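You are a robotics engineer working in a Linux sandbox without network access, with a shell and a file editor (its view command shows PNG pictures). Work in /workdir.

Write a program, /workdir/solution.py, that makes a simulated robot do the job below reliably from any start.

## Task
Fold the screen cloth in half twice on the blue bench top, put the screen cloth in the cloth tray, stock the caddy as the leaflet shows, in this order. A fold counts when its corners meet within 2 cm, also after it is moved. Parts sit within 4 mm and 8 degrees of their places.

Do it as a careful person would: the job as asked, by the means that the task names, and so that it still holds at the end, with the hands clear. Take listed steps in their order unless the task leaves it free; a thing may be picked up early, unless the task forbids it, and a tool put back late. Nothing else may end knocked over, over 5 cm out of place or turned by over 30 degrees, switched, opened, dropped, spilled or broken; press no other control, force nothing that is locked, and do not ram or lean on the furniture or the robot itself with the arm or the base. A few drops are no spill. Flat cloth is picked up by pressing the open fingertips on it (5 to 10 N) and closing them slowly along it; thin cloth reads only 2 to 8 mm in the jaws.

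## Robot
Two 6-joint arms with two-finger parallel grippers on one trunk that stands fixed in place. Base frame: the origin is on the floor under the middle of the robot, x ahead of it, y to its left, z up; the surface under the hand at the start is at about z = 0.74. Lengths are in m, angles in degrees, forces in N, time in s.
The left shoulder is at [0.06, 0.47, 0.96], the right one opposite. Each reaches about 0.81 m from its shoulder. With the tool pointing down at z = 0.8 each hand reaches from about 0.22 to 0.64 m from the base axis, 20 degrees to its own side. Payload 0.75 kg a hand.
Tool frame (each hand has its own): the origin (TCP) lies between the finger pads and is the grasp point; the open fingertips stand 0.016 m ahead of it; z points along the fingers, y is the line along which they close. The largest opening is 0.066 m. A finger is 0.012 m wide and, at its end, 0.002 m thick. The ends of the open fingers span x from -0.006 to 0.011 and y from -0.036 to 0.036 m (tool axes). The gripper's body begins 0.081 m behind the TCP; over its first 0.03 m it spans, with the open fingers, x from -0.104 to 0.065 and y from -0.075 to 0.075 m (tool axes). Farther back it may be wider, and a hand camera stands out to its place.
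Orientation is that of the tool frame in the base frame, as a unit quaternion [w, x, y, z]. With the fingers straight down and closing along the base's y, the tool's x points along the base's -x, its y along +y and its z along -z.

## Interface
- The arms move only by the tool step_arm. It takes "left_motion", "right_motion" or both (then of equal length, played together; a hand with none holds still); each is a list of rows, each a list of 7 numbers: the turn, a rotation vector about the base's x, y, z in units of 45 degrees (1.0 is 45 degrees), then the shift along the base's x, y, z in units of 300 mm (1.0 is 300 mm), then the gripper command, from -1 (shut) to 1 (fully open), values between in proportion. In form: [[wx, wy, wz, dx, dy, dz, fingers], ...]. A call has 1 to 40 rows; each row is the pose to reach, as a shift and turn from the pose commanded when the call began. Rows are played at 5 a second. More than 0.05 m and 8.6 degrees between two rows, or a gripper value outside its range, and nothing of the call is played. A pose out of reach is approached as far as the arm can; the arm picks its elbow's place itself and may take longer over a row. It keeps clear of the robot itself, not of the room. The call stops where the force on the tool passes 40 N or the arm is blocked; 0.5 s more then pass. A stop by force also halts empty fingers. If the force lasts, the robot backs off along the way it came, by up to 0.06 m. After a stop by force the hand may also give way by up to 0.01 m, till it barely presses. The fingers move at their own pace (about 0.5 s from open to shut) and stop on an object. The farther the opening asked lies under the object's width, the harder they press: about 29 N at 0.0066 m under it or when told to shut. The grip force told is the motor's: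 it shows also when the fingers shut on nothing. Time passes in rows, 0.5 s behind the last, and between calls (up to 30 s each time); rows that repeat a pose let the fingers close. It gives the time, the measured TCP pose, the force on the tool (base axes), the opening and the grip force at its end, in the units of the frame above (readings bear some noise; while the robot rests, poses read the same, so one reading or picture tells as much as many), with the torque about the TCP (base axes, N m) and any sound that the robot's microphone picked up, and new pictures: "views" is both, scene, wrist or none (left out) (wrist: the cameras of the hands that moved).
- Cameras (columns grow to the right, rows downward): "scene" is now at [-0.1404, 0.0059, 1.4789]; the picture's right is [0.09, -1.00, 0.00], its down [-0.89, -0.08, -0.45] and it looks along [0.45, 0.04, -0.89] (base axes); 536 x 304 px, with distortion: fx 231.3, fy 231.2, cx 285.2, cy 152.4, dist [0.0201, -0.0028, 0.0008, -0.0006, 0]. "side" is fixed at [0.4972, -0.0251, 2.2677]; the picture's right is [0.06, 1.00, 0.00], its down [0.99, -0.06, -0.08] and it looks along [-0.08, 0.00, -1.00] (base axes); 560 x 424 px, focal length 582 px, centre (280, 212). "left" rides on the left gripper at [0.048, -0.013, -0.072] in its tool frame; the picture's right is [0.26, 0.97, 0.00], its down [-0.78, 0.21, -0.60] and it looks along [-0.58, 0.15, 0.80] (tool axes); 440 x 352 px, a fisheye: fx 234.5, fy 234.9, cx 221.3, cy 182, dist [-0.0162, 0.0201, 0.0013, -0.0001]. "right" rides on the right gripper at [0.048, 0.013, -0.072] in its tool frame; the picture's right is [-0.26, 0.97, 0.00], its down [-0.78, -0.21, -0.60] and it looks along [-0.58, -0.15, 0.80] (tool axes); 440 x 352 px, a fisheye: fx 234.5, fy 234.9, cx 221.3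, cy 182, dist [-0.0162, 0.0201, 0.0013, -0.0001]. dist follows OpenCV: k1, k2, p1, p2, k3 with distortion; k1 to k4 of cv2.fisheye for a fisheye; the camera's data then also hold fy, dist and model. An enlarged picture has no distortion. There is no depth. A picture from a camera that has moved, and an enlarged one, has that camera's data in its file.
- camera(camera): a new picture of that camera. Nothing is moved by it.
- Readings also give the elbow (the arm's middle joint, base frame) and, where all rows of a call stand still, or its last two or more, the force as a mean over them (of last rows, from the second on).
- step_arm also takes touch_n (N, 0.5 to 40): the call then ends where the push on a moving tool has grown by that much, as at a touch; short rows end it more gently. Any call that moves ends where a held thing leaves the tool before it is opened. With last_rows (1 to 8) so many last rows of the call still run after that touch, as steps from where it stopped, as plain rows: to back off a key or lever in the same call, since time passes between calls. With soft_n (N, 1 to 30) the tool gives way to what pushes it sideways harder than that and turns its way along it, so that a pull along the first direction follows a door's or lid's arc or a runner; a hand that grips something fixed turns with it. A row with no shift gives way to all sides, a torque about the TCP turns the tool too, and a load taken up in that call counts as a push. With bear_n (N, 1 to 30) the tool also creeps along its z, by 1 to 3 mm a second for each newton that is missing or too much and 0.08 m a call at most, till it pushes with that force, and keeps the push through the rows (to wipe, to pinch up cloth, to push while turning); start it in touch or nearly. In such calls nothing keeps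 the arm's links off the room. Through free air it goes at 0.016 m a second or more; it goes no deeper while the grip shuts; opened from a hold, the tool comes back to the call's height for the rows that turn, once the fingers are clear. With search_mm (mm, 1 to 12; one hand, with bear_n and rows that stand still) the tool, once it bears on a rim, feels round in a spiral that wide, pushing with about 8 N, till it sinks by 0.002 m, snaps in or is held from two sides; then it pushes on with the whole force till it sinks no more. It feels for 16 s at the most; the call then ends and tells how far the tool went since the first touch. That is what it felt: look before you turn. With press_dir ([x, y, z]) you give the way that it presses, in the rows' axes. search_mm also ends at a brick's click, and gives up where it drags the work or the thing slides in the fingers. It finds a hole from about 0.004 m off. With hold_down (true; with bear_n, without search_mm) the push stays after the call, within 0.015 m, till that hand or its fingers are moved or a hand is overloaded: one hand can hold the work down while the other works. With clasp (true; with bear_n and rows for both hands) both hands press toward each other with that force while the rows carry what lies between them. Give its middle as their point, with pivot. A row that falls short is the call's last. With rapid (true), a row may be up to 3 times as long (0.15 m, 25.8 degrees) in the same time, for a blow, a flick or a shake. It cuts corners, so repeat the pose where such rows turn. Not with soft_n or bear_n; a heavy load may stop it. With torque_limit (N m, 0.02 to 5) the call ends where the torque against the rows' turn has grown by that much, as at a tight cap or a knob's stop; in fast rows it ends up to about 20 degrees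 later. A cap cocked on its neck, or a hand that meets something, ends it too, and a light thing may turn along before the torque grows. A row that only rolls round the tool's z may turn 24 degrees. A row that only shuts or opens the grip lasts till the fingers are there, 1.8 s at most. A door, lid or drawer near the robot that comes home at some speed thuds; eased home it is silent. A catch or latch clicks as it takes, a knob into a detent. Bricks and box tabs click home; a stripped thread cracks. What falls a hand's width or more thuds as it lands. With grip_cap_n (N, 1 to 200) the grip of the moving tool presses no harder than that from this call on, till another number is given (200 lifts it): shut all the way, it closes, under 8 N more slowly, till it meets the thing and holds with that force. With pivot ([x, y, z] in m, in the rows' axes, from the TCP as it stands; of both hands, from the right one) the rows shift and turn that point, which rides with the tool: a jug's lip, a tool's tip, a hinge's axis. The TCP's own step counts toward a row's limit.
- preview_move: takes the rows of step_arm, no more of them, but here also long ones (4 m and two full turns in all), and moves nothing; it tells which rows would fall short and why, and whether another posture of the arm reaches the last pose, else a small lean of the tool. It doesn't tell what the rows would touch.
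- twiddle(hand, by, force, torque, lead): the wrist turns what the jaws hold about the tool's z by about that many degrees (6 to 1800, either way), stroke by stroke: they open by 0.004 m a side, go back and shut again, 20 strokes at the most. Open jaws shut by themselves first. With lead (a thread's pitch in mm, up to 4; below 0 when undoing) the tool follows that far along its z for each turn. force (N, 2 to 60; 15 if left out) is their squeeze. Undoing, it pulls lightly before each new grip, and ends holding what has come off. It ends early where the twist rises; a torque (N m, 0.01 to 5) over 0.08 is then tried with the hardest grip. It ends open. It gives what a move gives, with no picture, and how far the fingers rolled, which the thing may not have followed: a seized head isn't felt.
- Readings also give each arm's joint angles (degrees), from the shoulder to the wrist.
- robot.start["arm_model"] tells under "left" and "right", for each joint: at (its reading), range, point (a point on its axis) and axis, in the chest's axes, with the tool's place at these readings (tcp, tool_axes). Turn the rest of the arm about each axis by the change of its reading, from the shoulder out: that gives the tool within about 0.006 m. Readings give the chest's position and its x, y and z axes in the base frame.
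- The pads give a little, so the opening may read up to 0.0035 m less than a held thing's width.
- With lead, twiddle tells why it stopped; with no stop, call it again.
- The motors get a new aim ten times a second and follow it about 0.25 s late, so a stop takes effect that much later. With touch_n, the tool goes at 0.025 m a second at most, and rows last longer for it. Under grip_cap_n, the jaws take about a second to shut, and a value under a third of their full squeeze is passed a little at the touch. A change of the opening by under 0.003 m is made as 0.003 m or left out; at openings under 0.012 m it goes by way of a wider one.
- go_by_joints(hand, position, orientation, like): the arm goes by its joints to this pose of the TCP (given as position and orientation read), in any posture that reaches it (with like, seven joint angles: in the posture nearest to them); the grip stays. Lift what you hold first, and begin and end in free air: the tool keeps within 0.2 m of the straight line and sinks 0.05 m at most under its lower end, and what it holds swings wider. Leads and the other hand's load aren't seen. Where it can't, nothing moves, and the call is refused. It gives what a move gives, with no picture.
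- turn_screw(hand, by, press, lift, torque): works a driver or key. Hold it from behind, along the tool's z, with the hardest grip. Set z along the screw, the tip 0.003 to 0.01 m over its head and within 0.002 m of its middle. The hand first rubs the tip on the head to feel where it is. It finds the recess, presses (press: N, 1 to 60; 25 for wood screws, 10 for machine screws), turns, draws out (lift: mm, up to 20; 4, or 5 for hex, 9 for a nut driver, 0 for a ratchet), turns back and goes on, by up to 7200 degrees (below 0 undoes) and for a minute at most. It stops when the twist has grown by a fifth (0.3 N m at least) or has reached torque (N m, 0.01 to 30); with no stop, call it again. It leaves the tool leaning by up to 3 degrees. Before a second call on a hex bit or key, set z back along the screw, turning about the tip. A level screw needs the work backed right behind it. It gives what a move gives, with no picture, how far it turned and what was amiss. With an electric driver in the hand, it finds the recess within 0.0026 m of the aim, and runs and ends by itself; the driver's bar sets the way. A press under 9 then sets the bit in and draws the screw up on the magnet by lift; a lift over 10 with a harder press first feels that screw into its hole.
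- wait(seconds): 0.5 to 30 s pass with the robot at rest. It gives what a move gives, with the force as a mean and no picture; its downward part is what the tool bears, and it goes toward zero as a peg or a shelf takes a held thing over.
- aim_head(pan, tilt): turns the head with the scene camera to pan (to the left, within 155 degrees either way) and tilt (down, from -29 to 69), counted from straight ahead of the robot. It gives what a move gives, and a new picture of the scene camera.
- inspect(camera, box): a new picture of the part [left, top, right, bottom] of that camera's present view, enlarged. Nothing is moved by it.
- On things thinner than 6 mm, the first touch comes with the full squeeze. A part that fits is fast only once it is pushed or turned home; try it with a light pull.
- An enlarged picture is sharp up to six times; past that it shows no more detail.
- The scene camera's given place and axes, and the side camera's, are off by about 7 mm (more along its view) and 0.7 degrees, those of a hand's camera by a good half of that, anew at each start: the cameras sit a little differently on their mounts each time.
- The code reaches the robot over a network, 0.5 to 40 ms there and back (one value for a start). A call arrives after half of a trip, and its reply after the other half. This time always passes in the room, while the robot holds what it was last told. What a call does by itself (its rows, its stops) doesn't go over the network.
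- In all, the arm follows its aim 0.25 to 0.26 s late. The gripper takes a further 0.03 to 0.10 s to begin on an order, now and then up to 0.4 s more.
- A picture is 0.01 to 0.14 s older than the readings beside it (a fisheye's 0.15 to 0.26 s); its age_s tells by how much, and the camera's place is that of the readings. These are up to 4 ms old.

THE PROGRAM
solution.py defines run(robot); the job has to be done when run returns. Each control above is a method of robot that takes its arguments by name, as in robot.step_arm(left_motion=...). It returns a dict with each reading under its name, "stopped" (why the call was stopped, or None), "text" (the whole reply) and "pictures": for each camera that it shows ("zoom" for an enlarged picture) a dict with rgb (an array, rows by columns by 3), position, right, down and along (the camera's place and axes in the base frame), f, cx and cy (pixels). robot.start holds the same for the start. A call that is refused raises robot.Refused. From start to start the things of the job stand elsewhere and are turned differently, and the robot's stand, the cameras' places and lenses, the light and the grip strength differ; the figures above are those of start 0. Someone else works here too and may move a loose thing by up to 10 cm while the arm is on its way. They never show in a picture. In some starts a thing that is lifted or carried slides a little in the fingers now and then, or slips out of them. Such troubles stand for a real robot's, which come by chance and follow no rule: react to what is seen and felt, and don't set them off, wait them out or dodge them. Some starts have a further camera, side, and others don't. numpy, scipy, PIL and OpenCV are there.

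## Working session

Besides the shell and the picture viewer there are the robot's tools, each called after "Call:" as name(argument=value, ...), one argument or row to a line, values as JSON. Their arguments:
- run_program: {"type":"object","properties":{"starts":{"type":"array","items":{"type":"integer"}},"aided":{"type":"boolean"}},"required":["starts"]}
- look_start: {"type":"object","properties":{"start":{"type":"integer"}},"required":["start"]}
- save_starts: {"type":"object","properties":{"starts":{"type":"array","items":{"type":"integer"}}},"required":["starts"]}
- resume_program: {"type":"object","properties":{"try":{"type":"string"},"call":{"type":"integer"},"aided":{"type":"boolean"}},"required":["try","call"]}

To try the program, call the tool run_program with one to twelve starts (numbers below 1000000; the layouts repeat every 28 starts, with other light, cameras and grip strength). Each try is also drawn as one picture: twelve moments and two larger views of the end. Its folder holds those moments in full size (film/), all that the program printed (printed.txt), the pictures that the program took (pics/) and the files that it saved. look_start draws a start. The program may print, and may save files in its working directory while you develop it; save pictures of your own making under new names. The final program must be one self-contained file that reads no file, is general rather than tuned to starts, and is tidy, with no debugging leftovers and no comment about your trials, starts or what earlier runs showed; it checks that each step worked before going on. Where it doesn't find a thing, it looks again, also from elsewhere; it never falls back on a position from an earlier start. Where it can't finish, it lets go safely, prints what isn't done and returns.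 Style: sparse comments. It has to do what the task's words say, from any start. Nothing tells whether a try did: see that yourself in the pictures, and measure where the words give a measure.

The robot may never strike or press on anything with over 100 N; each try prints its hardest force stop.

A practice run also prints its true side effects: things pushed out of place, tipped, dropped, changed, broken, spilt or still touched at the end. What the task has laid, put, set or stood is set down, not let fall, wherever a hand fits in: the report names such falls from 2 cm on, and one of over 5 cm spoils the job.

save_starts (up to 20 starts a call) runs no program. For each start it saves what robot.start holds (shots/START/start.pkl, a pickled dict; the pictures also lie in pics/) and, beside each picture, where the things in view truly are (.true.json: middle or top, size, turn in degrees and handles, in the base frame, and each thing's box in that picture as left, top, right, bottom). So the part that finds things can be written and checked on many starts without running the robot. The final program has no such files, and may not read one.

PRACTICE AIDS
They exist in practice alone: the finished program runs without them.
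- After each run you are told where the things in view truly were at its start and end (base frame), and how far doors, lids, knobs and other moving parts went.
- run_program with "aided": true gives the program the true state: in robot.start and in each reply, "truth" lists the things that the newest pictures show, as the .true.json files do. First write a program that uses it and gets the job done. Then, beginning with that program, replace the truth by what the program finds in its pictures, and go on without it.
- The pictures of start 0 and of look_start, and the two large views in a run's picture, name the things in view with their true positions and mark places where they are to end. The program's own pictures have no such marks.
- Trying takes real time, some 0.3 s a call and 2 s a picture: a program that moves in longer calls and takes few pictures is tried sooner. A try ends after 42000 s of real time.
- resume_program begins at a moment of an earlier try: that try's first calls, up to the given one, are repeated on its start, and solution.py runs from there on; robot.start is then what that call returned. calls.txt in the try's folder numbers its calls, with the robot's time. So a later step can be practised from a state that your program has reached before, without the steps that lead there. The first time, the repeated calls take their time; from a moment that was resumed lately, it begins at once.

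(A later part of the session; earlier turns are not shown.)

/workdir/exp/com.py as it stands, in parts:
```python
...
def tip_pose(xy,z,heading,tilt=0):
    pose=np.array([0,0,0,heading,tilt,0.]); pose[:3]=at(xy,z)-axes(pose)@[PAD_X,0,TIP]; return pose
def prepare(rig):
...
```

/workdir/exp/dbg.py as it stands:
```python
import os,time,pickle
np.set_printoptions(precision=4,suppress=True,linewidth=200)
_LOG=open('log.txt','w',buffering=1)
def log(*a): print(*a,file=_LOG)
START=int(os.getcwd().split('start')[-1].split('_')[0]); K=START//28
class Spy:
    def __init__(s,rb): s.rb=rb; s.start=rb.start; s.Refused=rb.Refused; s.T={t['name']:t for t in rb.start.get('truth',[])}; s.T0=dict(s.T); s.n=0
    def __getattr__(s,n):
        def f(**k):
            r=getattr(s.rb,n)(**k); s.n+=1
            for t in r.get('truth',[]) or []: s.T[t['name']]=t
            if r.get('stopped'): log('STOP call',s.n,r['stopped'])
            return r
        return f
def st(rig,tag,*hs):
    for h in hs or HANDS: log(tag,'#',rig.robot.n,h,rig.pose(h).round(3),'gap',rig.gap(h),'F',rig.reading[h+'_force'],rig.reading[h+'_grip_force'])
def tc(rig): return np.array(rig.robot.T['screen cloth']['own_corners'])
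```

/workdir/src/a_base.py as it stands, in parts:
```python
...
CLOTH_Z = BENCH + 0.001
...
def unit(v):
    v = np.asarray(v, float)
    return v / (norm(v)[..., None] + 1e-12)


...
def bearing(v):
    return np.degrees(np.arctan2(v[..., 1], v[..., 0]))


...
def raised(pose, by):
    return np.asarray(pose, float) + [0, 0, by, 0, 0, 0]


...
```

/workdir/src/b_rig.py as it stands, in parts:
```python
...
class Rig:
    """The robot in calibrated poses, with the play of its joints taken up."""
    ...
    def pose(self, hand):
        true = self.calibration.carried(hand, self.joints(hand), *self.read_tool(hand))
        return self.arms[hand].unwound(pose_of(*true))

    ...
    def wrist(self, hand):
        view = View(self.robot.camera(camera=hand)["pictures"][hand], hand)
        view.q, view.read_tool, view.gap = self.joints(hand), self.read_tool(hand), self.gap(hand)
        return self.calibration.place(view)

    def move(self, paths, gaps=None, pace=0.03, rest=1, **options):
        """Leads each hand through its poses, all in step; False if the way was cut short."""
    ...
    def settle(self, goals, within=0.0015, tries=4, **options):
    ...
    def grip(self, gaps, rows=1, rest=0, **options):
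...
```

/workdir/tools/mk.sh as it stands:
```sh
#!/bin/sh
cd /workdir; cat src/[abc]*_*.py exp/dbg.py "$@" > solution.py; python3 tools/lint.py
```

View /workdir/v/a.png

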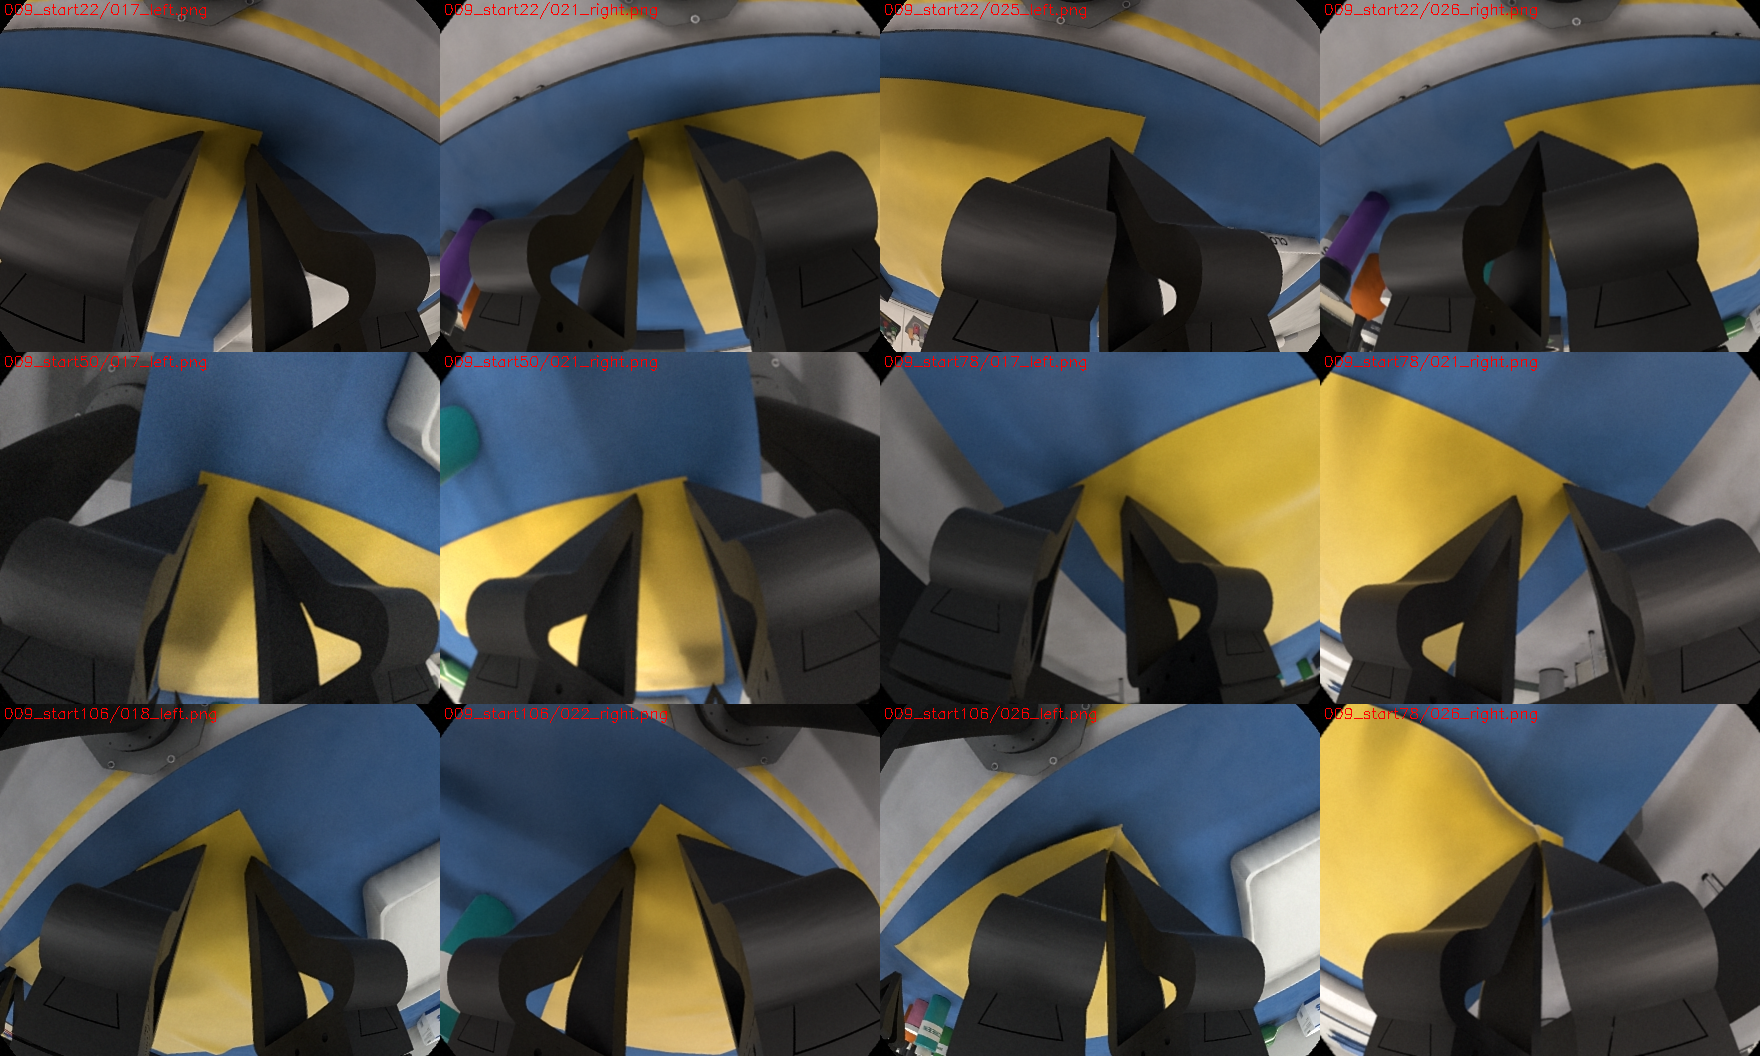

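```bash
cd /workdir && cat exp/e1.py exp/e2.py | cut -c1-220; grep -n "def pinch" -A12 exp/lib.py; cat runs/001*/printed.txt | head -30 | cut -c1-250; cat runs/002_start*/printed.txt | head -40 | cut -c1-250
```

```text
def run(robot):
    print(os.getcwd(),os.listdir('.'))
    b=B(robot); b.init(); t0=time.time()
    C=np.array(b.T0['screen cloth']['own_corners'])
    b.go(right=([0.3,-0.62,1.05],))
    r=b.upd(robot.aim_head(pan=5,tilt=50)); b.sc=r['pictures']['scene']
    c=C[0]+(C[2]-C[0])/np.linalg.norm(C[2]-C[0])*0.04
    b.go(left=([c[0],c[1],0.80],tool(-45),1),hold=2,views='wrist'); b.st('hover','left')
    b.zoom(b.pos('left'),45)
    for i in range(12):
        b.rel(left=([0,0,-0.005],None),n=1,hold=2); b.st('down','left')
    b.zoom(b.pos('left'),45)
    robot.camera(camera='left')
    b.rel(left=([0,0,0],-1),n=10,hold=3,views='wrist'); b.st('shut','left')
    b.zoom(b.pos('left'),45)
    b.rel(left=([0,0,0.08],None),n=8,hold=2,views='wrist'); b.st('lift','left')
    b.cloth('lift')
    print(time.time()-t0)
def unit(v): v=np.asarray(v,float); return v/np.linalg.norm(v)
def pinch(b,h,c,R,gap,F=7):
    g=gap/0.033-1
    b.go(**{h:([c[0],c[1],0.80],R,g)},hold=1)
    b.go(**{h:([c[0],c[1],0.764],R,g)},hold=1,step=0.015); b.st('low',h)
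    b.rel(**{h:([0,0,0],None)},n=5,bear_n=F); b.st('bear',h)
    b.rel(**{h:([0,0,0],-1)},n=max(3,int(gap/0.008)),hold=2,bear_n=F); b.st('shut',h)
def run(robot):
    k=int(os.getcwd().split('start')[-1])//28
    mode,inset,gap,tl=[('perp',0.008,0.04,0),('perp',0.02,0.066,0),('par',0.02,0.04,0),('perp',0.008,0.04,35)][k]
    print(mode,inset,gap,tl)
    b=B(robot); b.init(); t0=time.time()
    C=np.array(b.T0['screen cloth']['own_corners'])
    b.go(right=([0.3,-0.62,1.05],))
    r=b.upd(robot.aim_head(pan=5,tilt=50)); b.sc=r['pictures']['scene']
    A=(C[0]+C[3])/2; Bm=(C[1]+C[2])/2; u=unit(Bm-A); u[2]=0
    hd=np.degrees(np.arctan2(u[1],u[0]))
    R=tool(hd+90) if mode=='perp' else tool(hd)
    c=A+u*inset
    pinch(b,'left',c,R,gap)
    b.rel(left=([0,0,0.03],None),n=3,hold=1,views='wrist'); b.st('lift','left')
    C=b.cloth('lift',60)
    p0=b.pos('left'); 
    b.go(left=(p0-u*0.08+[0,0,0.04],),step=0.015)
    C=b.cloth('drag',70)
    Bm=(C[1]+C[2])/2; M=Bm-u*0.15
    ax=np.cross([0,0,1],u)
    ps=[]
    for a in np.linspace(50,150,16):
        a=np.radians(a); p=M-u*0.135*np.cos(a); p[2]=0.757+0.115*np.sin(a)
        ps.append((p,rv(ax*np.radians(tl)*len(ps)/15)@R,-1))
    b.go(left=ps[0],step=0.015)
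    b.traj(left=ps[1:]); 
    C=b.cloth('over',60)
    Bm=(C[1]+C[2])/2; p=Bm-u*0.012; p[2]=0.772
    b.go(left=(p,),step=0.01,hold=1,views='wrist'); b.st('end','left')
    C=b.cloth('down',60)
    b.rel(left=([0,0,0],0.2),n=3)
    b.rel(left=(u*0.02+[0,0,0.06],None),n=5)
    b.go(left=([0.35,0.45,0.95],))
    C=b.cloth('done',50)
    print('err',np.linalg.norm(C[0]-C[1]),np.linalg.norm(C[2]-C[3]))
    print(time.time()-t0)cat: 'runs/001*/printed.txt': No such file or directory
cat: 'runs/002_start*/printed.txt': No such file or directory
```

```bash
cd /workdir && cat > exp/e6.py <<'EOF'
def run(robot):
    rng=np.random.default_rng(START)
    rig=Rig(Spy(robot)); t0=time.time()
    scene,C=prepare(rig); C0=tc(rig)[:,:2].copy(); D=(C-C0).mean(0)
    for it in range(16):
        h,i,j,f=(('left',0,1,3),('right',1,0,2))[it%2]
        gap=rng.choice([0.02,0.028,0.036,0.046]); F=float(rng.choice([4,7,10])); rows=int(rng.choice([1,3,8])); m=rng.choice([0.005,0.010]); style=rng.choice(['par','perp','diag'])
        T=tc(rig)[:,:2]; c=T[i]+D
        e,s=unit(C[j]-C[i]),unit(C[f]-C[i])
        if style=='par': a,b_,hd=gap/2+m,0.006+m,bearing(s)
        if style=='perp': a,b_,hd=0.006+m,gap/2+m,bearing(e)
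        if style=='diag': a=b_=(gap/2+0.006)*0.707+m; hd=bearing(e-s)
        p=tip_pose(c+e*a+s*b_,CLOTH_Z,hd)
        rig.move({h:[raised(p,0.05),raised(p,0.03)]},{h:gap})
        rig.move({h:raised(p,0.004)},pace=0.012)
        rig.settle({h:raised(p,0.003)})
        rig.grip({h:gap},rows=4,bear_n=F,press_dir=[0,0,-1]); z=rig.pose(h)-p; f1=rig.reading[h+'_force'][2]; t1=rig.reading['time_s']
        rig.grip({h:0.0},rows=rows,rest=1,bear_n=F,press_dir=[0,0,-1]); g1=rig.gap(h); gf=rig.reading[h+'_grip_force']; t2=rig.reading['time_s']
        rig.grip({h:0.0},rows=2); g2=rig.gap(h)
        rig.move({h:raised(p,0.03)},pace=0.012); g3=rig.gap(h)
        rig.wrist(h); T1=tc(rig)
        rig.move({h:raised(p,0.002)},pace=0.012)
        rig.grip({h:gap+0.004},rows=3,rest=1,bear_n=3,press_dir=[0,0,-1])
        rig.move({h:raised(p,0.06)},pace=0.012); rig.wrist(h); T2=tc(rig)
        log('R',h,style,'gap',gap,'F',F,'rows',rows,'m',m,'z',z[2].round(4),'roll',z[5].round(1),'fz',f1,'t',round(t2-t1,1),'g',g1,g2,g3,gf,'cz',T1[i,2],'moved',(np.array([(T2[i,:2]-T[i])@e,(T2[i,:2]-T[i])@s])*1000).round(),round((T2[i,2]-.741)*1000))
    print(time.time()-t0)
EOF
tools/mk.sh exp/com.py exp/e6.py
```

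```text
(no output)
```

Call:
run_program(
  starts=[22,50,78,106,134,162],
  aided=true,
)

```text
start 22: the program ran to its end; ended at 331 s after 214 calls; force stops 0; side effects: none; picture: runs/010_start22/film.png
truly, at the start (base frame, m): screen cloth middle [0.412, 0.011, 0.741], its own corners [[0.261, 0.159, 0.741], [0.263, -0.139, 0.741], [0.562, -0.132, 0.742], [0.558, 0.157, 0.741]], 99% lying open; blue bench top top [0.585, -0.025, 0.74], turned -90.0 degrees; cloth tray inside top [0.435, 0.31, 0.744], turned -90.0 degrees; cleaning caddy middle [0.577, -0.285, 0.754], turned -97.0 degrees; solvent bottle middle [0.511, -0.472, 0.793], turned 170.0 degrees; screen spray middle [0.366, -0.189, 0.794], turned -3.0 degrees; finger cot tube middle [0.316, -0.332, 0.775], turned 171.0 degrees; air blower middle [0.382, -0.337, 0.794], turned 148.0 degrees; swab tube middle [0.463, -0.348, 0.783], turned 85.0 degrees; lens brush middle [0.312, -0.475, 0.78], turned 7.0 degrees; inspection torch middle [0.297, -0.263, 0.782], turned -175.0 degrees; sticker tub middle [0.367, -0.267, 0.769], turned 161.0 degrees; cloth tray middle [0.435, 0.31, 0.752], turned -90.0 degrees
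truly, at the end (base frame, m): screen cloth middle [0.38, 0.016, 0.741], its own corners [[0.231, 0.153, 0.743], [0.231, -0.127, 0.741], [0.526, -0.134, 0.742], [0.523, 0.163, 0.741]], 98% lying open; blue bench top top [0.585, -0.025, 0.74], turned -90.0 degrees; cloth tray inside top [0.435, 0.31, 0.744], turned -90.0 degrees; cleaning caddy middle [0.577, -0.285, 0.754], turned -97.0 degrees; solvent bottle middle [0.511, -0.472, 0.793], turned 170.0 degrees; screen spray middle [0.366, -0.189, 0.794], turned -3.0 degrees; finger cot tube middle [0.316, -0.332, 0.775], turned 171.0 degrees; air blower middle [0.382, -0.337, 0.794], turned 148.0 degrees; swab tube middle [0.463, -0.348, 0.783], turned 85.0 degrees; lens brush middle [0.312, -0.475, 0.78], turned 7.0 degrees; inspection torch middle [0.297, -0.263, 0.782], turned -175.0 degrees; sticker tub middle [0.367, -0.267, 0.769], turned 161.0 degrees; cloth tray middle [0.435, 0.31, 0.752], turned -90.0 degrees
663.3044679164886

start 50: the program ran to its end; ended at 317 s after 219 calls; force stops 0; side effects: none; picture: runs/010_start50/film.png
truly, at the start (base frame, m): screen cloth middle [0.412, 0.011, 0.741], its own corners [[0.261, 0.159, 0.741], [0.263, -0.139, 0.741], [0.562, -0.132, 0.742], [0.558, 0.157, 0.741]], 99% lying open; blue bench top top [0.585, -0.025, 0.74], turned -90.0 degrees; cloth tray inside top [0.435, 0.31, 0.744], turned -90.0 degrees; cleaning caddy middle [0.577, -0.285, 0.754], turned -97.0 degrees; solvent bottle middle [0.511, -0.472, 0.793], turned 170.0 degrees; screen spray middle [0.366, -0.189, 0.794], turned -3.0 degrees; finger cot tube middle [0.316, -0.332, 0.775], turned 171.0 degrees; air blower middle [0.382, -0.337, 0.794], turned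 148.0 degrees; swab tube middle [0.463, -0.348, 0.783], turned 85.0 degrees; lens brush middle [0.312, -0.475, 0.78], turned 7.0 degrees; inspection torch middle [0.297, -0.263, 0.782], turned -175.0 degrees; sticker tub middle [0.367, -0.267, 0.769], turned 161.0 degrees; cloth tray middle [0.435, 0.31, 0.752], turned -90.0 degrees; leaflet middle [0.811, -0.232, 0.873], turned -87.0 degrees
truly, at the end (base frame, m): screen cloth middle [0.371, -0.018, 0.741], its own corners [[0.216, 0.111, 0.733], [0.238, -0.165, 0.741], [0.524, -0.153, 0.742], [0.508, 0.139, 0.741]], 99% lying open; blue bench top top [0.585, -0.025, 0.74], turned -90.0 degrees; cloth tray inside top [0.435, 0.31, 0.744], turned -90.0 degrees; cleaning caddy middle [0.577, -0.285, 0.754], turned -97.0 degrees; solvent bottle middle [0.511, -0.472, 0.793], turned 170.0 degrees; screen spray middle [0.366, -0.189, 0.794], turned -3.0 degrees; finger cot tube middle [0.316, -0.332, 0.775], turned 171.0 degrees; air blower middle [0.382, -0.337, 0.794], turned 148.0 degrees; swab tube middle [0.463, -0.348, 0.783], turned 85.0 degrees; lens brush middle [0.312, -0.475, 0.78], turned 7.0 degrees; inspection torch middle [0.297, -0.263, 0.782], turned -175.0 degrees; sticker tub middle [0.367, -0.267, 0.769], turned 161.0 degrees; cloth tray middle [0.435, 0.31, 0.752], turned -90.0 degrees
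554.1774382591248

start 78: the program ran to its end; ended at 325 s after 229 calls; force stops 0; side effects: none; picture: runs/010_start78/film.png
truly, at the start (base frame, m): screen cloth middle [0.412, 0.011, 0.741], its own corners [[0.261, 0.159, 0.741], [0.263, -0.139, 0.741], [0.562, -0.132, 0.742], [0.558, 0.157, 0.741]], 99% lying open; blue bench top top [0.585, -0.025, 0.74], turned -90.0 degrees; cloth tray inside top [0.435, 0.31, 0.744], turned -90.0 degrees; cleaning caddy middle [0.577, -0.285, 0.754], turned -97.0 degrees; solvent bottle middle [0.511, -0.472, 0.793], turned 170.0 degrees; screen spray middle [0.366, -0.189, 0.794], turned -3.0 degrees; finger cot tube middle [0.316, -0.332, 0.775], turned 171.0 degrees; air blower middle [0.382, -0.337, 0.794], turned 148.0 degrees; swab tube middle [0.463, -0.348, 0.783], turned 85.0 degrees; lens brush middle [0.312, -0.475, 0.78], turned 7.0 degrees; inspection torch middle [0.297, -0.263, 0.782], turned -175.0 degrees; sticker tub middle [0.367, -0.267, 0.769], turned 161.0 degrees; cloth tray middle [0.435, 0.31, 0.752], turned -90.0 degrees
truly, at the end (base frame, m): screen cloth middle [0.352, 0.016, 0.739], its own corners [[0.217, 0.174, 0.733], [0.224, -0.111, 0.7], [0.485, -0.144, 0.742], [0.51, 0.149, 0.741]], 96% lying open; blue bench top top [0.585, -0.025, 0.74], turned -90.0 degrees; cloth tray inside top [0.435, 0.31, 0.744], turned -90.0 degrees; cleaning caddy middle [0.577, -0.285, 0.754], turned -97.0 degrees; solvent bottle middle [0.511, -0.472, 0.793], turned 170.0 degrees; screen spray middle [0.366, -0.189, 0.794], turned -3.0 degrees; finger cot tube middle [0.316, -0.332, 0.775], turned 171.0 degrees; air blower middle [0.382, -0.337, 0.794], turned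 148.0 degrees; swab tube middle [0.463, -0.348, 0.783], turned 85.0 degrees; lens brush middle [0.312, -0.475, 0.78], turned 7.0 degrees; inspection torch middle [0.297, -0.263, 0.782], turned -175.0 degrees; sticker tub middle [0.367, -0.267, 0.769], turned 161.0 degrees; cloth tray middle [0.435, 0.31, 0.752], turned -90.0 degrees
616.5018575191498

start 106: the program ran to its end; ended at 315 s after 220 calls; force stops 0; side effects: none; picture: runs/010_start106/film.png
truly, at the start (base frame, m): screen cloth middle [0.412, 0.011, 0.741], its own corners [[0.261, 0.159, 0.741], [0.263, -0.139, 0.741], [0.562, -0.132, 0.742], [0.558, 0.157, 0.741]], 99% lying open; blue bench top top [0.585, -0.025, 0.74], turned -90.0 degrees; cloth tray inside top [0.435, 0.31, 0.744], turned -90.0 degrees; cleaning caddy middle [0.577, -0.285, 0.754], turned -97.0 degrees; solvent bottle middle [0.511, -0.472, 0.793], turned 170.0 degrees; screen spray middle [0.366, -0.189, 0.794], turned -3.0 degrees; finger cot tube middle [0.316, -0.332, 0.775], turned 171.0 degrees; air blower middle [0.382, -0.336, 0.794], turned 148.0 degrees; swab tube middle [0.463, -0.348, 0.783], turned 85.0 degrees; lens brush middle [0.313, -0.475, 0.78], turned 7.0 degrees; inspection torch middle [0.297, -0.263, 0.782], turned -175.0 degrees; sticker tub middle [0.367, -0.267, 0.769], turned 161.0 degrees; cloth tray middle [0.435, 0.31, 0.752], turned -90.0 degrees
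truly, at the end (base frame, m): screen cloth middle [0.357, 0.01, 0.741], its own corners [[0.221, 0.158, 0.736], [0.218, -0.124, 0.726], [0.505, -0.136, 0.742], [0.494, 0.161, 0.741]], 96% lying open; blue bench top top [0.585, -0.025, 0.74], turned -90.0 degrees; cloth tray inside top [0.435, 0.31, 0.744], turned -90.0 degrees; cleaning caddy middle [0.577, -0.285, 0.754], turned -97.0 degrees; solvent bottle middle [0.511, -0.472, 0.793], turned 170.0 degrees; screen spray middle [0.366, -0.189, 0.794], turned -3.0 degrees; finger cot tube middle [0.316, -0.332, 0.775], turned 171.0 degrees; air blower middle [0.382, -0.336, 0.794], turned 148.0 degrees; swab tube middle [0.463, -0.348, 0.783], turned 85.0 degrees; lens brush middle [0.313, -0.475, 0.78], turned 7.0 degrees; inspection torch middle [0.297, -0.263, 0.782], turned -175.0 degrees; sticker tub middle [0.367, -0.267, 0.769], turned 161.0 degrees; cloth tray middle [0.435, 0.31, 0.752], turned -90.0 degrees
587.1540114879608

start 134: the program ran to its end; ended at 315 s after 221 calls; force stops 0; side effects: none; picture: runs/010_start134/film.png
truly, at the start (base frame, m): screen cloth middle [0.412, 0.011, 0.741], its own corners [[0.261, 0.159, 0.741], [0.263, -0.139, 0.741], [0.562, -0.132, 0.742], [0.558, 0.157, 0.741]], 99% lying open; blue bench top top [0.585, -0.025, 0.74], turned -90.0 degrees; cloth tray inside top [0.435, 0.31, 0.744], turned -90.0 degrees; cleaning caddy middle [0.577, -0.285, 0.754], turned -97.0 degrees; solvent bottle middle [0.511, -0.472, 0.793], turned 170.0 degrees; screen spray middle [0.366, -0.189, 0.794], turned -3.0 degrees; finger cot tube middle [0.316, -0.332, 0.775], turned 171.0 degrees; air blower middle [0.382, -0.336, 0.794], turned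 148.0 degrees; swab tube middle [0.463, -0.348, 0.783], turned 85.0 degrees; lens brush middle [0.313, -0.475, 0.78], turned 7.0 degrees; inspection torch middle [0.297, -0.263, 0.782], turned -175.0 degrees; sticker tub middle [0.367, -0.267, 0.769], turned 161.0 degrees; cloth tray middle [0.435, 0.31, 0.752], turned -90.0 degrees
truly, at the end (base frame, m): screen cloth middle [0.378, 0.041, 0.742], its own corners [[0.24, 0.18, 0.742], [0.216, -0.084, 0.739], [0.51, -0.12, 0.742], [0.531, 0.174, 0.741]], 96% lying open; blue bench top top [0.585, -0.025, 0.74], turned -90.0 degrees; cloth tray inside top [0.435, 0.31, 0.744], turned -90.0 degrees; cleaning caddy middle [0.577, -0.285, 0.754], turned -97.0 degrees; solvent bottle middle [0.511, -0.472, 0.793], turned 170.0 degrees; screen spray middle [0.366, -0.189, 0.794], turned -3.0 degrees; finger cot tube middle [0.316, -0.332, 0.775], turned 171.0 degrees; air blower middle [0.382, -0.336, 0.794], turned 148.0 degrees; swab tube middle [0.463, -0.348, 0.783], turned 85.0 degrees; lens brush middle [0.313, -0.475, 0.78], turned 7.0 degrees; inspection torch middle [0.297, -0.263, 0.782], turned -175.0 degrees; sticker tub middle [0.367, -0.267, 0.769], turned 161.0 degrees; cloth tray middle [0.435, 0.31, 0.752], turned -90.0 degrees
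526.4211759567261

start 162: the program ran to its end; ended at 304 s after 209 calls; force stops 1, the hardest at 40 N; side effects: none; picture: runs/010_start162/film.png
truly, at the start (base frame, m): screen cloth middle [0.412, 0.011, 0.741], its own corners [[0.261, 0.159, 0.741], [0.263, -0.139, 0.741], [0.562, -0.132, 0.742], [0.558, 0.157, 0.741]], 99% lying open; blue bench top top [0.585, -0.025, 0.74], turned -90.0 degrees; cloth tray inside top [0.435, 0.31, 0.744], turned -90.0 degrees; cleaning caddy middle [0.577, -0.285, 0.754], turned -97.0 degrees; solvent bottle middle [0.511, -0.472, 0.793], turned 170.0 degrees; screen spray middle [0.366, -0.189, 0.794], turned -3.0 degrees; finger cot tube middle [0.316, -0.332, 0.775], turned 171.0 degrees; air blower middle [0.382, -0.337, 0.794], turned 148.0 degrees; swab tube middle [0.463, -0.348, 0.783], turned 85.0 degrees; lens brush middle [0.312, -0.475, 0.78], turned 7.0 degrees; inspection torch middle [0.297, -0.263, 0.782], turned -175.0 degrees; sticker tub middle [0.367, -0.267, 0.769], turned 161.0 degrees; cloth tray middle [0.435, 0.31, 0.752], turned -90.0 degrees
truly, at the end (base frame, m): screen cloth middle [0.365, -0.002, 0.742], its own corners [[0.218, 0.135, 0.738], [0.261, -0.109, 0.741], [0.495, -0.156, 0.742], [0.513, 0.14, 0.741]], 90% lying open; blue bench top top [0.585, -0.025, 0.74], turned -90.0 degrees; cloth tray inside top [0.435, 0.31, 0.744], turned -90.0 degrees; cleaning caddy middle [0.577, -0.285, 0.754], turned -97.0 degrees; solvent bottle middle [0.511, -0.472, 0.793], turned 170.0 degrees; screen spray middle [0.366, -0.189, 0.794], turned -3.0 degrees; finger cot tube middle [0.316, -0.332, 0.775], turned 171.0 degrees; air blower middle [0.382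, -0.337, 0.794], turned 148.0 degrees; swab tube middle [0.463, -0.348, 0.783], turned 85.0 degrees; lens brush middle [0.312, -0.475, 0.78], turned 7.0 degrees; inspection torch middle [0.297, -0.263, 0.782], turned -175.0 degrees; sticker tub middle [0.367, -0.267, 0.769], turned 161.0 degrees; cloth tray middle [0.435, 0.31, 0.752], turned -90.0 degrees
581.3038098812103
```

```bash
cd /workdir; grep -h "^R " runs/010_*/log.txt | sed 's/gap //; s/rows //' | sort -k4,4 -k6,6n -k7,7n | cut -c3-150; grep -h STOP runs/010_*/log.txt | sed 's/call [0-9]*//' | cut -c1-90| sort | uniq -c
```

```text
left diag 0.02 F 4.0 1 m 0.005 z 0.0021 roll 0.7 fz 11.6 t 5.7 g 0.0005 0.0005 0.0002 1.6 cz 0.741 moved [-8. -3.] 0
left par 0.02 F 4.0 1 m 0.005 z 0.0019 roll 0.0 fz 12.2 t 1.1 g 0.0 0.0 0.0 25.4 cz 0.742 moved [ 5. -5.] 1
left par 0.02 F 4.0 1 m 0.005 z 0.0024 roll -0.3 fz 11.4 t 5.7 g 0.0 0.0002 0.0 0.9 cz 0.741 moved [-7. -0.] 0
right diag 0.02 F 4.0 1 m 0.01 z 0.0021 roll -0.4 fz 10.9 t 1.4 g 0.002 0.002 0.002 21.1 cz 0.742 moved [-2.  2.] -14
right perp 0.02 F 4.0 1 m 0.005 z 0.007 roll 0.2 fz 2.8 t 1.4 g 0.0 0.0 0.0 22.6 cz 0.741 moved [ 0. -1.] 0
left par 0.02 F 4.0 3 m 0.005 z 0.0027 roll -0.1 fz 9.5 t 7.0 g 0.0 0.0 0.0 9.1 cz 0.741 moved [-3. -0.] 0
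right diag 0.02 F 4.0 3 m 0.005 z 0.0045 roll 0.0 fz 2.9 t 2.1 g 0.0 0.0 0.0 22.7 cz 0.741 moved [-1. -2.] 0
right diag 0.02 F 4.0 3 m 0.005 z 0.0052 roll 0.3 fz 4.4 t 6.3 g 0.0017 0.0017 0.0017 27.0 cz 0.741 moved [-3.  9.] -27
right perp 0.02 F 4.0 3 m 0.005 z 0.0042 roll -0.0 fz 6.7 t 6.8 g 0.0 0.0 0.0 14.3 cz 0.741 moved [-2. -2.] 0
right diag 0.02 F 4.0 8 m 0.005 z 0.0043 roll -0.0 fz 2.1 t 3.3 g 0.0014 0.0014 0.0014 29.4 cz 0.758 moved [-7. -6.] 0
left diag 0.02 F 7.0 1 m 0.005 z 0.0044 roll 0.2 fz 8.7 t 5.7 g 0.0014 0.0014 0.0006 2.5 cz 0.74 moved [-4.  0.] -1
left par 0.02 F 7.0 1 m 0.005 z 0.0029 roll 0.2 fz 6.7 t 1.3 g 0.0067 0.0063 0.0017 21.9 cz 0.764 moved [ 6. -8.] 1
left diag 0.02 F 7.0 3 m 0.005 z 0.0065 roll -0.9 fz 4.3 t 0.9 g 0.007 0.0 0.0 0.0 cz 0.741 moved [0. 0.] 0
left perp 0.02 F 7.0 3 m 0.005 z 0.002 roll 0.0 fz 21.0 t 2.7 g 0.0 0.0 0.0 18.9 cz 0.741 moved [-3. -3.] 0
left perp 0.02 F 7.0 3 m 0.005 z 0.0021 roll 0.0 fz 12.6 t 6.3 g 0.0036 0.0036 0.0 3.1 cz 0.741 moved [-2.  8.] 0
right diag 0.02 F 7.0 3 m 0.005 z 0.0039 roll 0.3 fz 3.5 t 1.9 g 0.0 0.0 0.0 25.9 cz 0.739 moved [0. 0.] -2
right diag 0.02 F 7.0 3 m 0.01 z 0.0041 roll 0.3 fz 9.6 t 2.1 g 0.0 0.0 0.0 22.4 cz 0.741 moved [ 1. -4.] 0
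right perp 0.02 F 7.0 3 m 0.01 z 0.0023 roll -0.2 fz 12.9 t 1.9 g 0.0 0.0 0.0 26.2 cz 0.741 moved [ 1. -1.] 0
right perp 0.02 F 7.0 3 m 0.01 z 0.0049 roll 0.1 fz 3.6 t 1.1 g 0.0057 0.0 0.0 0.0 cz 0.699 moved [0. 0.] -41
left par 0.02 F 7.0 8 m 0.005 z 0.0018 roll -1.0 fz 14.8 t 7.9 g 0.0011 0.0011 0.0 0.1 cz 0.741 moved [ 3. -0.] 0
left par 0.02 F 10.0 1 m 0.01 z 0.0017 roll -1.1 fz 19.0 t 5.7 g 0.0017 0.0017 0.0006 3.5 cz 0.741 moved [ -1. -11.] 0
right diag 0.02 F 10.0 1 m 0.01 z 0.0009 roll -1.7 fz 9.5 t 1.5 g 0.0 0.0 0.0 23.5 cz 0.741 moved [-7.  1.] 0
right par 0.02 F 10.0 1 m 0.01 z 0.0004 roll 1.5 fz 6.1 t 5.7 g 0.0 0.0 0.0 4.1 cz 0.741 moved [-5. -8.] 0
left diag 0.02 F 10.0 3 m 0.01 z 0.0074 roll -1.5 fz 4.6 t 1.7 g 0.0 0.0 0.0 23.0 cz 0.733 moved [0. 0.] -9
left perp 0.02 F 10.0 3 m 0.01 z 0.0053 roll -0.6 fz 6.6 t 0.9 g 0.0063 0.0 0.0 0.0 cz 0.741 moved [ 2. -3.] 0
right diag 0.02 F 10.0 3 m 0.005 z -0.0001 roll 0.2 fz 21.7 t 6.5 g 0.0056 0.0056 0.0018 3.9 cz 0.749 moved [-3. -2.] 0
right par 0.02 F 10.0 8 m 0.005 z 0.0055 roll -1.1 fz 4.6 t 0.7 g 0.0169 0.0 0.0 0.0 cz 0.726 moved [-4. -0.] -15
right par 0.02 F 10.0 8 m 0.01 z 0.0023 roll -0.0 fz 19.2 t 2.4 g 0.0042 0.0 0.0 0.0 cz 0.741 moved [-4.  1.] 0
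right perp 0.02 F 10.0 8 m 0.005 z 0.0023 roll -0.0 fz 18.3 t 2.5 g 0.0036 0.0036 0.0034 26.3 cz 0.749 moved [-1. -3.] 0
left par 0.028 F 4.0 1 m 0.01 z 0.0042 roll 0.2 fz 6.3 t 5.7 g 0.0024 0.0024 0.0024 14.5 cz 0.771 moved [11. -4.] 4
right perp 0.028 F 4.0 1 m 0.005 z 0.0005 roll -0.2 fz 13.9 t 5.7 g 0.0 0.0 0.0 1.3 cz 0.741 moved [-2. -0.] 0
right diag 0.028 F 4.0 3 m 0.01 z 0.0016 roll -0.8 fz 1.2 t 1.7 g 0.0023 0.0023 0.0023 15.7 cz 0.743 moved [ 3. -4.] -1
right par 0.028 F 4.0 3 m 0.005 z 0.0024 roll 0.4 fz 14.1 t 6.3 g 0.0 0.0 0.0 2.2 cz 0.741 moved [-3.  2.] 0
left perp 0.028 F 4.0 8 m 0.005 z 0.0054 roll -0.2 fz 6.6 t 1.3 g 0.024 0.0 0.0 0.1 cz 0.735 moved [ 1. -1.] -6
right diag 0.028 F 7.0 1 m 0.01 z 0.0027 roll -0.2 fz 4.5 t 5.7 g 0.0022 0.0022 0.0022 13.7 cz 0.732 moved [-7. -0.] -36
right par 0.028 F 7.0 1 m 0.01 z 0.0016 roll 1.1 fz 2.4 t 2.0 g 0.0023 0.0023 0.0023 20.9 cz 0.747 moved [-7. -2.] -4
right par 0.028 F 7.0 1 m 0.01 z 0.0034 roll 0.2 fz 11.5 t 1.5 g 0.01 0.01 0.0098 22.7 cz 0.749 moved [-8.  8.] 0
left par 0.028 F 7.0 3 m 0.005 z 0.0043 roll -0.3 fz 7.4 t 6.6 g 0.0057 0.0057 0.002 4.1 cz 0.753 moved [-15.   9.] 0
right diag 0.028 F 7.0 3 m 0.01 z 0.0027 roll 0.1 fz 13.0 t 6.7 g 0.0025 0.0025 0.0025 11.1 cz 0.746 moved [ 1. -3.] 4
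left diag 0.028 F 7.0 8 m 0.005 z 0.0032 roll 0.2 fz 11.1 t 3.1 g 0.0 0.0 0.0 18.1 cz 0.741 moved [2. 2.] 0
left perp 0.028 F 7.0 8 m 0.01 z 0.0044 roll 0.4 fz 6.0 t 3.2 g 0.0035 0.0 0.0 0.0 cz 0.741 moved [ 3. -7.] -3
right perp 0.028 F 7.0 8 m 0.005 z 0.0032 roll 0.0 fz 7.9 t 2.9 g 0.0 0.0 0.0 17.7 cz 0.741 moved [ -2. -19.] 1
left diag 0.028 F 10.0 1 m 0.01 z 0.0026 roll -0.6 fz 10.3 t 5.6 g 0.0054 0.0054 0.0 3.0 cz 0.74 moved [ 2. -2.] -5
left par 0.028 F 10.0 1 m 0.005 z 0.0022 roll -1.5 fz 20.1 t 2.0 g 0.0018 0.0018 0.0018 32.6 cz 0.741 moved [-7. -3.] 0
right par 0.028 F 10.0 1 m 0.005 z 0.0045 roll 0.3 fz 9.7 t 5.7 g 0.0022 0.0022 0.002 6.5 cz 0.752 moved [-14.  -1.] 0
right par 0.028 F 10.0 1 m 0.01 z 0.0009 roll 1.3 fz 7.1 t 5.7 g 0.0 0.0 0.0 3.8 cz 0.741 moved [ 5. -2.] 0
left diag 0.028 F 10.0 3 m 0.01 z 0.0023 roll 2.2 fz 19.1 t 1.4 g 0.0094 0.0 0.0 0.0 cz 0.741 moved [-3.  1.] 0
left perp 0.028 F 10.0 3 m 0.005 z 0.0019 roll -0.3 fz 16.3 t 6.5 g 0.0064 0.0064 0.0 3.2 cz 0.741 moved [ 4. -5.] 0
left perp 0.028 F 10.0 3 m 0.01 z 0.0052 roll -0.7 fz 4.8 t 0.9 g 0.0188 0.0 0.0 0.1 cz 0.741 moved [-2. -1.] 0
left diag 0.028 F 10.0 8 m 0.005 z 0.004 roll 0.4 fz 10.6 t 2.9 g 0.0 0.0 0.0 25.6 cz 0.741 moved [ 4. -9.] 0
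left par 0.028 F 10.0 8 m 0.005 z 0.0022 roll -0.1 fz 16.2 t 7.8 g 0.0087 0.0087 0.0025 24.2 cz 0.759 moved [ 3. -5.] 2
right par 0.028 F 10.0 8 m 0.005 z 0.0054 roll -0.3 fz 4.2 t 1.3 g 0.0245 0.0 0.0 0.0 cz 0.73 moved [-4.  1.] -11
right perp 0.028 F 10.0 8 m 0.01 z 0.0026 roll -0.2 fz 16.4 t 2.0 g 0.0122 0.0063 0.0023 3.6 cz 0.741 moved [18. -1.] 0
right par 0.036 F 4.0 1 m 0.01 z 0.0032 roll -0.0 fz 7.8 t 1.8 g 0.0024 0.0024 0.0024 19.6 cz 0.75 moved [-5. -0.] 2
right perp 0.036 F 4.0 1 m 0.005 z 0.0017 roll -0.3 fz 4.3 t 1.1 g 0.0 0.0 0.0 25.6 cz 0.741 moved [-5. -5.] 0
right par 0.036 F 4.0 3 m 0.01 z 0.0034 roll 0.1 fz 11.1 t 6.9 g 0.0028 0.0028 0.0028 5.6 cz 0.748 moved [-9. -0.] 0
right perp 0.036 F 4.0 3 m 0.005 z 0.0048 roll 0.9 fz 4.0 t 2.0 g 0.0125 0.0 0.0 0.1 cz 0.714 moved [-4. -3.] -28
right perp 0.036 F 4.0 3 m 0.01 z 0.0036 roll 0.6 fz 3.5 t 1.5 g 0.0 0.0 0.0 26.3 cz 0.741 moved [0. 0.] 0
left par 0.036 F 4.0 8 m 0.005 z 0.0025 roll -0.3 fz 10.6 t 3.8 g 0.0 0.0 0.0 25.1 cz 0.741 moved [0. 2.] 0
left par 0.036 F 4.0 8 m 0.01 z 0.0025 roll 0.1 fz 11.6 t 8.3 g 0.0029 0.0029 0.0027 7.7 cz 0.764 moved [ 2. -3.] 0
right diag 0.036 F 4.0 8 m 0.01 z 0.0027 roll -0.4 fz 15.3 t 4.5 g 0.0024 0.0024 0.0024 32.8 cz 0.751 moved [-5. -5.] 3
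right diag 0.036 F 4.0 8 m 0.01 z 0.003 roll -0.1 fz 8.9 t 3.5 g 0.0022 0.0022 0.0022 23.1 cz 0.747 moved [-0.  1.] 2
right par 0.036 F 4.0 8 m 0.01 z 0.0035 roll 0.1 fz 8.5 t 2.9 g 0.0024 0.0024 0.0024 23.0 cz 0.747 moved [-4. -0.] 0
right perp 0.036 F 4.0 8 m 0.005 z 0.0025 roll -0.0 fz 10.0 t 9.1 g 0.0022 0.0022 0.0022 32.8 cz 0.753 moved [-3.  2.] 0
left par 0.036 F 7.0 1 m 0.01 z 0.0021 roll -0.9 fz 15.9 t 2.1 g 0.0022 0.0022 0.0022 27.4 cz 0.741 moved [-5. -1.] 0
left par 0.036 F 7.0 1 m 0.01 z 0.0042 roll -0.2 fz 11.3 t 5.7 g 0.0029 0.0029 0.0027 8.6 cz 0.763 moved [4. 1.] 3
left par 0.036 F 7.0 8 m 0.005 z 0.0029 roll -0.1 fz 11.9 t 7.8 g 0.0084 0.0084 0.0025 24.9 cz 0.76 moved [8. 0.] 3
right par 0.036 F 7.0 8 m 0.01 z 0.001 roll 0.9 fz 5.6 t 3.5 g 0.0 0.0 0.0 25.6 cz 0.741 moved [ 4. -6.] 0
right par 0.036 F 7.0 8 m 0.01 z 0.0057 roll -1.5 fz 3.5 t 1.1 g 0.031 0.0 0.0 0.1 cz 0.739 moved [0. 0.] -2
right perp 0.036 F 10.0 1 m 0.005 z 0.003 roll 0.0 fz 17.2 t 5.7 g 0.0026 0.0026 0.0022 4.2 cz 0.744 moved [-2. -6.] 0
left par 0.036 F 10.0 3 m 0.005 z 0.0024 roll 0.1 fz 16.6 t 2.8 g 0.0088 0.0088 0.0023 21.1 cz 0.76 moved [ 2. -2.] 0
left par 0.036 F 10.0 3 m 0.005 z 0.0031 roll -0.0 fz 14.7 t 1.7 g 0.002 0.002 0.002 22.8 cz 0.759 moved [6. 1.] 2
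left par 0.036 F 10.0 3 m 0.005 z 0.0099 roll 0.9 fz 4.0 t 6.5 g 0.0 0.0 0.0 25.9 cz 0.733 moved [-2.  0.] -8
left perp 0.036 F 10.0 3 m 0.005 z 0.0057 roll -0.8 fz 2.9 t 6.3 g 0.0 0.0 0.0 17.8 cz 0.738 moved [0. 0.] -3
right par 0.036 F 10.0 8 m 0.01 z 0.0026 roll 0.3 fz 17.0 t 7.5 g 0.0025 0.0025 0.0025 18.3 cz 0.745 moved [-9.  1.] 0
right perp 0.036 F 10.0 8 m 0.005 z 0.0042 roll -0.1 fz 10.9 t 12.8 g 0.0087 0.0087 0.0017 3.8 cz 0.759 moved [3. 5.] 0
left par 0.046 F 4.0 1 m 0.01 z 0.0027 roll 0.0 fz 7.3 t 5.8 g 0.0027 0.0027 0.0027 9.0 cz 0.763 moved [ 1. -1.] -1
right par 0.046 F 4.0 1 m 0.005 z 0.0006 roll 0.5 fz 6.4 t 2.0 g 0.0023 0.0023 0.0023 15.4 cz 0.747 moved [-8. -2.] 1
right perp 0.046 F 4.0 1 m 0.005 z 0.0043 roll 0.1 fz 4.1 t 5.8 g 0.0039 0.0039 0.0025 4.7 cz 0.76 moved [-2. 26.] 2
left par 0.046 F 4.0 3 m 0.005 z 0.002 roll -0.2 fz 12.4 t 3.3 g 0.0022 0.0022 0.0022 33.1 cz 0.749 moved [-10.  -5.] 0
left par 0.046 F 4.0 3 m 0.01 z 0.0031 roll -0.1 fz 9.2 t 2.7 g 0.0019 0.0019 0.0019 33.0 cz 0.762 moved [-7. -1.] 0
left par 0.046 F 4.0 8 m 0.005 z 0.0028 roll -0.4 fz 5.1 t 4.5 g 0.0021 0.0021 0.0021 33.1 cz 0.758 moved [-2. -2.] 0
left par 0.046 F 4.0 8 m 0.005 z 0.0068 roll 1.7 fz 4.5 t 0.9 g 0.04 0.0 0.0 0.0 cz 0.739 moved [-1. -0.] -2
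left perp 0.046 F 4.0 8 m 0.005 z 0.0029 roll 0.1 fz 9.5 t 4.4 g 0.0021 0.0021 0.0021 33.2 cz 0.749 moved [-5. 19.] 0
right perp 0.046 F 4.0 8 m 0.005 z 0.0039 roll 0.1 fz 7.0 t 3.0 g 0.005 0.0027 0.0027 13.2 cz 0.754 moved [1. 8.] 0
left par 0.046 F 7.0 1 m 0.005 z 0.0022 roll -0.0 fz 12.5 t 5.7 g 0.0031 0.0031 0.0029 4.8 cz 0.761 moved [ 1. -1.] 0
left par 0.046 F 7.0 1 m 0.005 z 0.0028 roll -0.0 fz 9.4 t 5.7 g 0.0034 0.0034 0.0034 6.8 cz 0.76 moved [ 5. -4.] 1
left perp 0.046 F 7.0 1 m 0.01 z 0.0025 roll 0.1 fz 10.3 t 1.9 g 0.0054 0.0052 0.0023 13.1 cz 0.745 moved [-5. -2.] -2
right perp 0.046 F 7.0 1 m 0.01 z 0.0034 roll -0.2 fz 9.8 t 1.9 g 0.0076 0.0076 0.0028 18.6 cz 0.752 moved [-4. -0.] 1
left diag 0.046 F 7.0 3 m 0.005 z 0.0021 roll 0.8 fz 15.6 t 6.5 g 0.0028 0.0028 0.0025 5.4 cz 0.743 moved [ 1. 31.] 0
left par 0.046 F 7.0 8 m 0.01 z 0.0023 roll -0.5 fz 11.2 t 3.1 g 0.0098 0.0022 0.0022 3.2 cz 0.751 moved [ 4. -1.] 0
left perp 0.046 F 7.0 8 m 0.005 z 0.0022 roll 0.3 fz 12.6 t 3.4 g 0.0056 0.0022 0.0022 0.0 cz 0.754 moved [-0. -7.] 0
right diag 0.046 F 10.0 1 m 0.01 z 0.0025 roll -0.1 fz 22.1 t 5.7 g 0.0025 0.0025 0.0023 11.2 cz 0.741 moved [1. 8.] 0
right perp 0.046 F 10.0 1 m 0.01 z 0.0052 roll 0.0 fz 3.3 t 1.1 g 0.0 0.0 0.0 25.7 cz 0.7 moved [1. 4.] -41
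left perp 0.046 F 10.0 3 m 0.01 z 0.002 roll 0.7 fz 23.2 t 6.9 g 0.0047 0.0047 0.0022 4.9 cz 0.741 moved [-2.  3.] 0
left diag 0.046 F 10.0 8 m 0.01 z 0.0028 roll 0.2 fz 16.9 t 7.5 g 0.0048 0.0048 0.0 3.1 cz 0.741 moved [-7. -9.] 7
      1 STOP  stopped in row 2 (left hand): the held thing left the tool; the commanded pose is no
      1 STOP  stopped in row 3 (right hand): the force on the tool passed its limit at 40 N (the r
      6 STOP  stopped in row 4 (left hand): the held thing left the tool; the commanded pose is no
      2 STOP  stopped in row 4 (right hand): the held thing left the tool; the commanded pose is n
      1 STOP  stopped in row 6 (left hand): the held thing left the tool; the commanded pose is no
      1 STOP  stopped in row 6 (right hand): the held thing left the tool; the commanded pose is n
      2 STOP  stopped in row 7 (left hand): the held thing left the tool; the commanded pose is no
      1 STOP  stopped in row 7 (right hand): the held thing left the tool; the commanded pose is n
```

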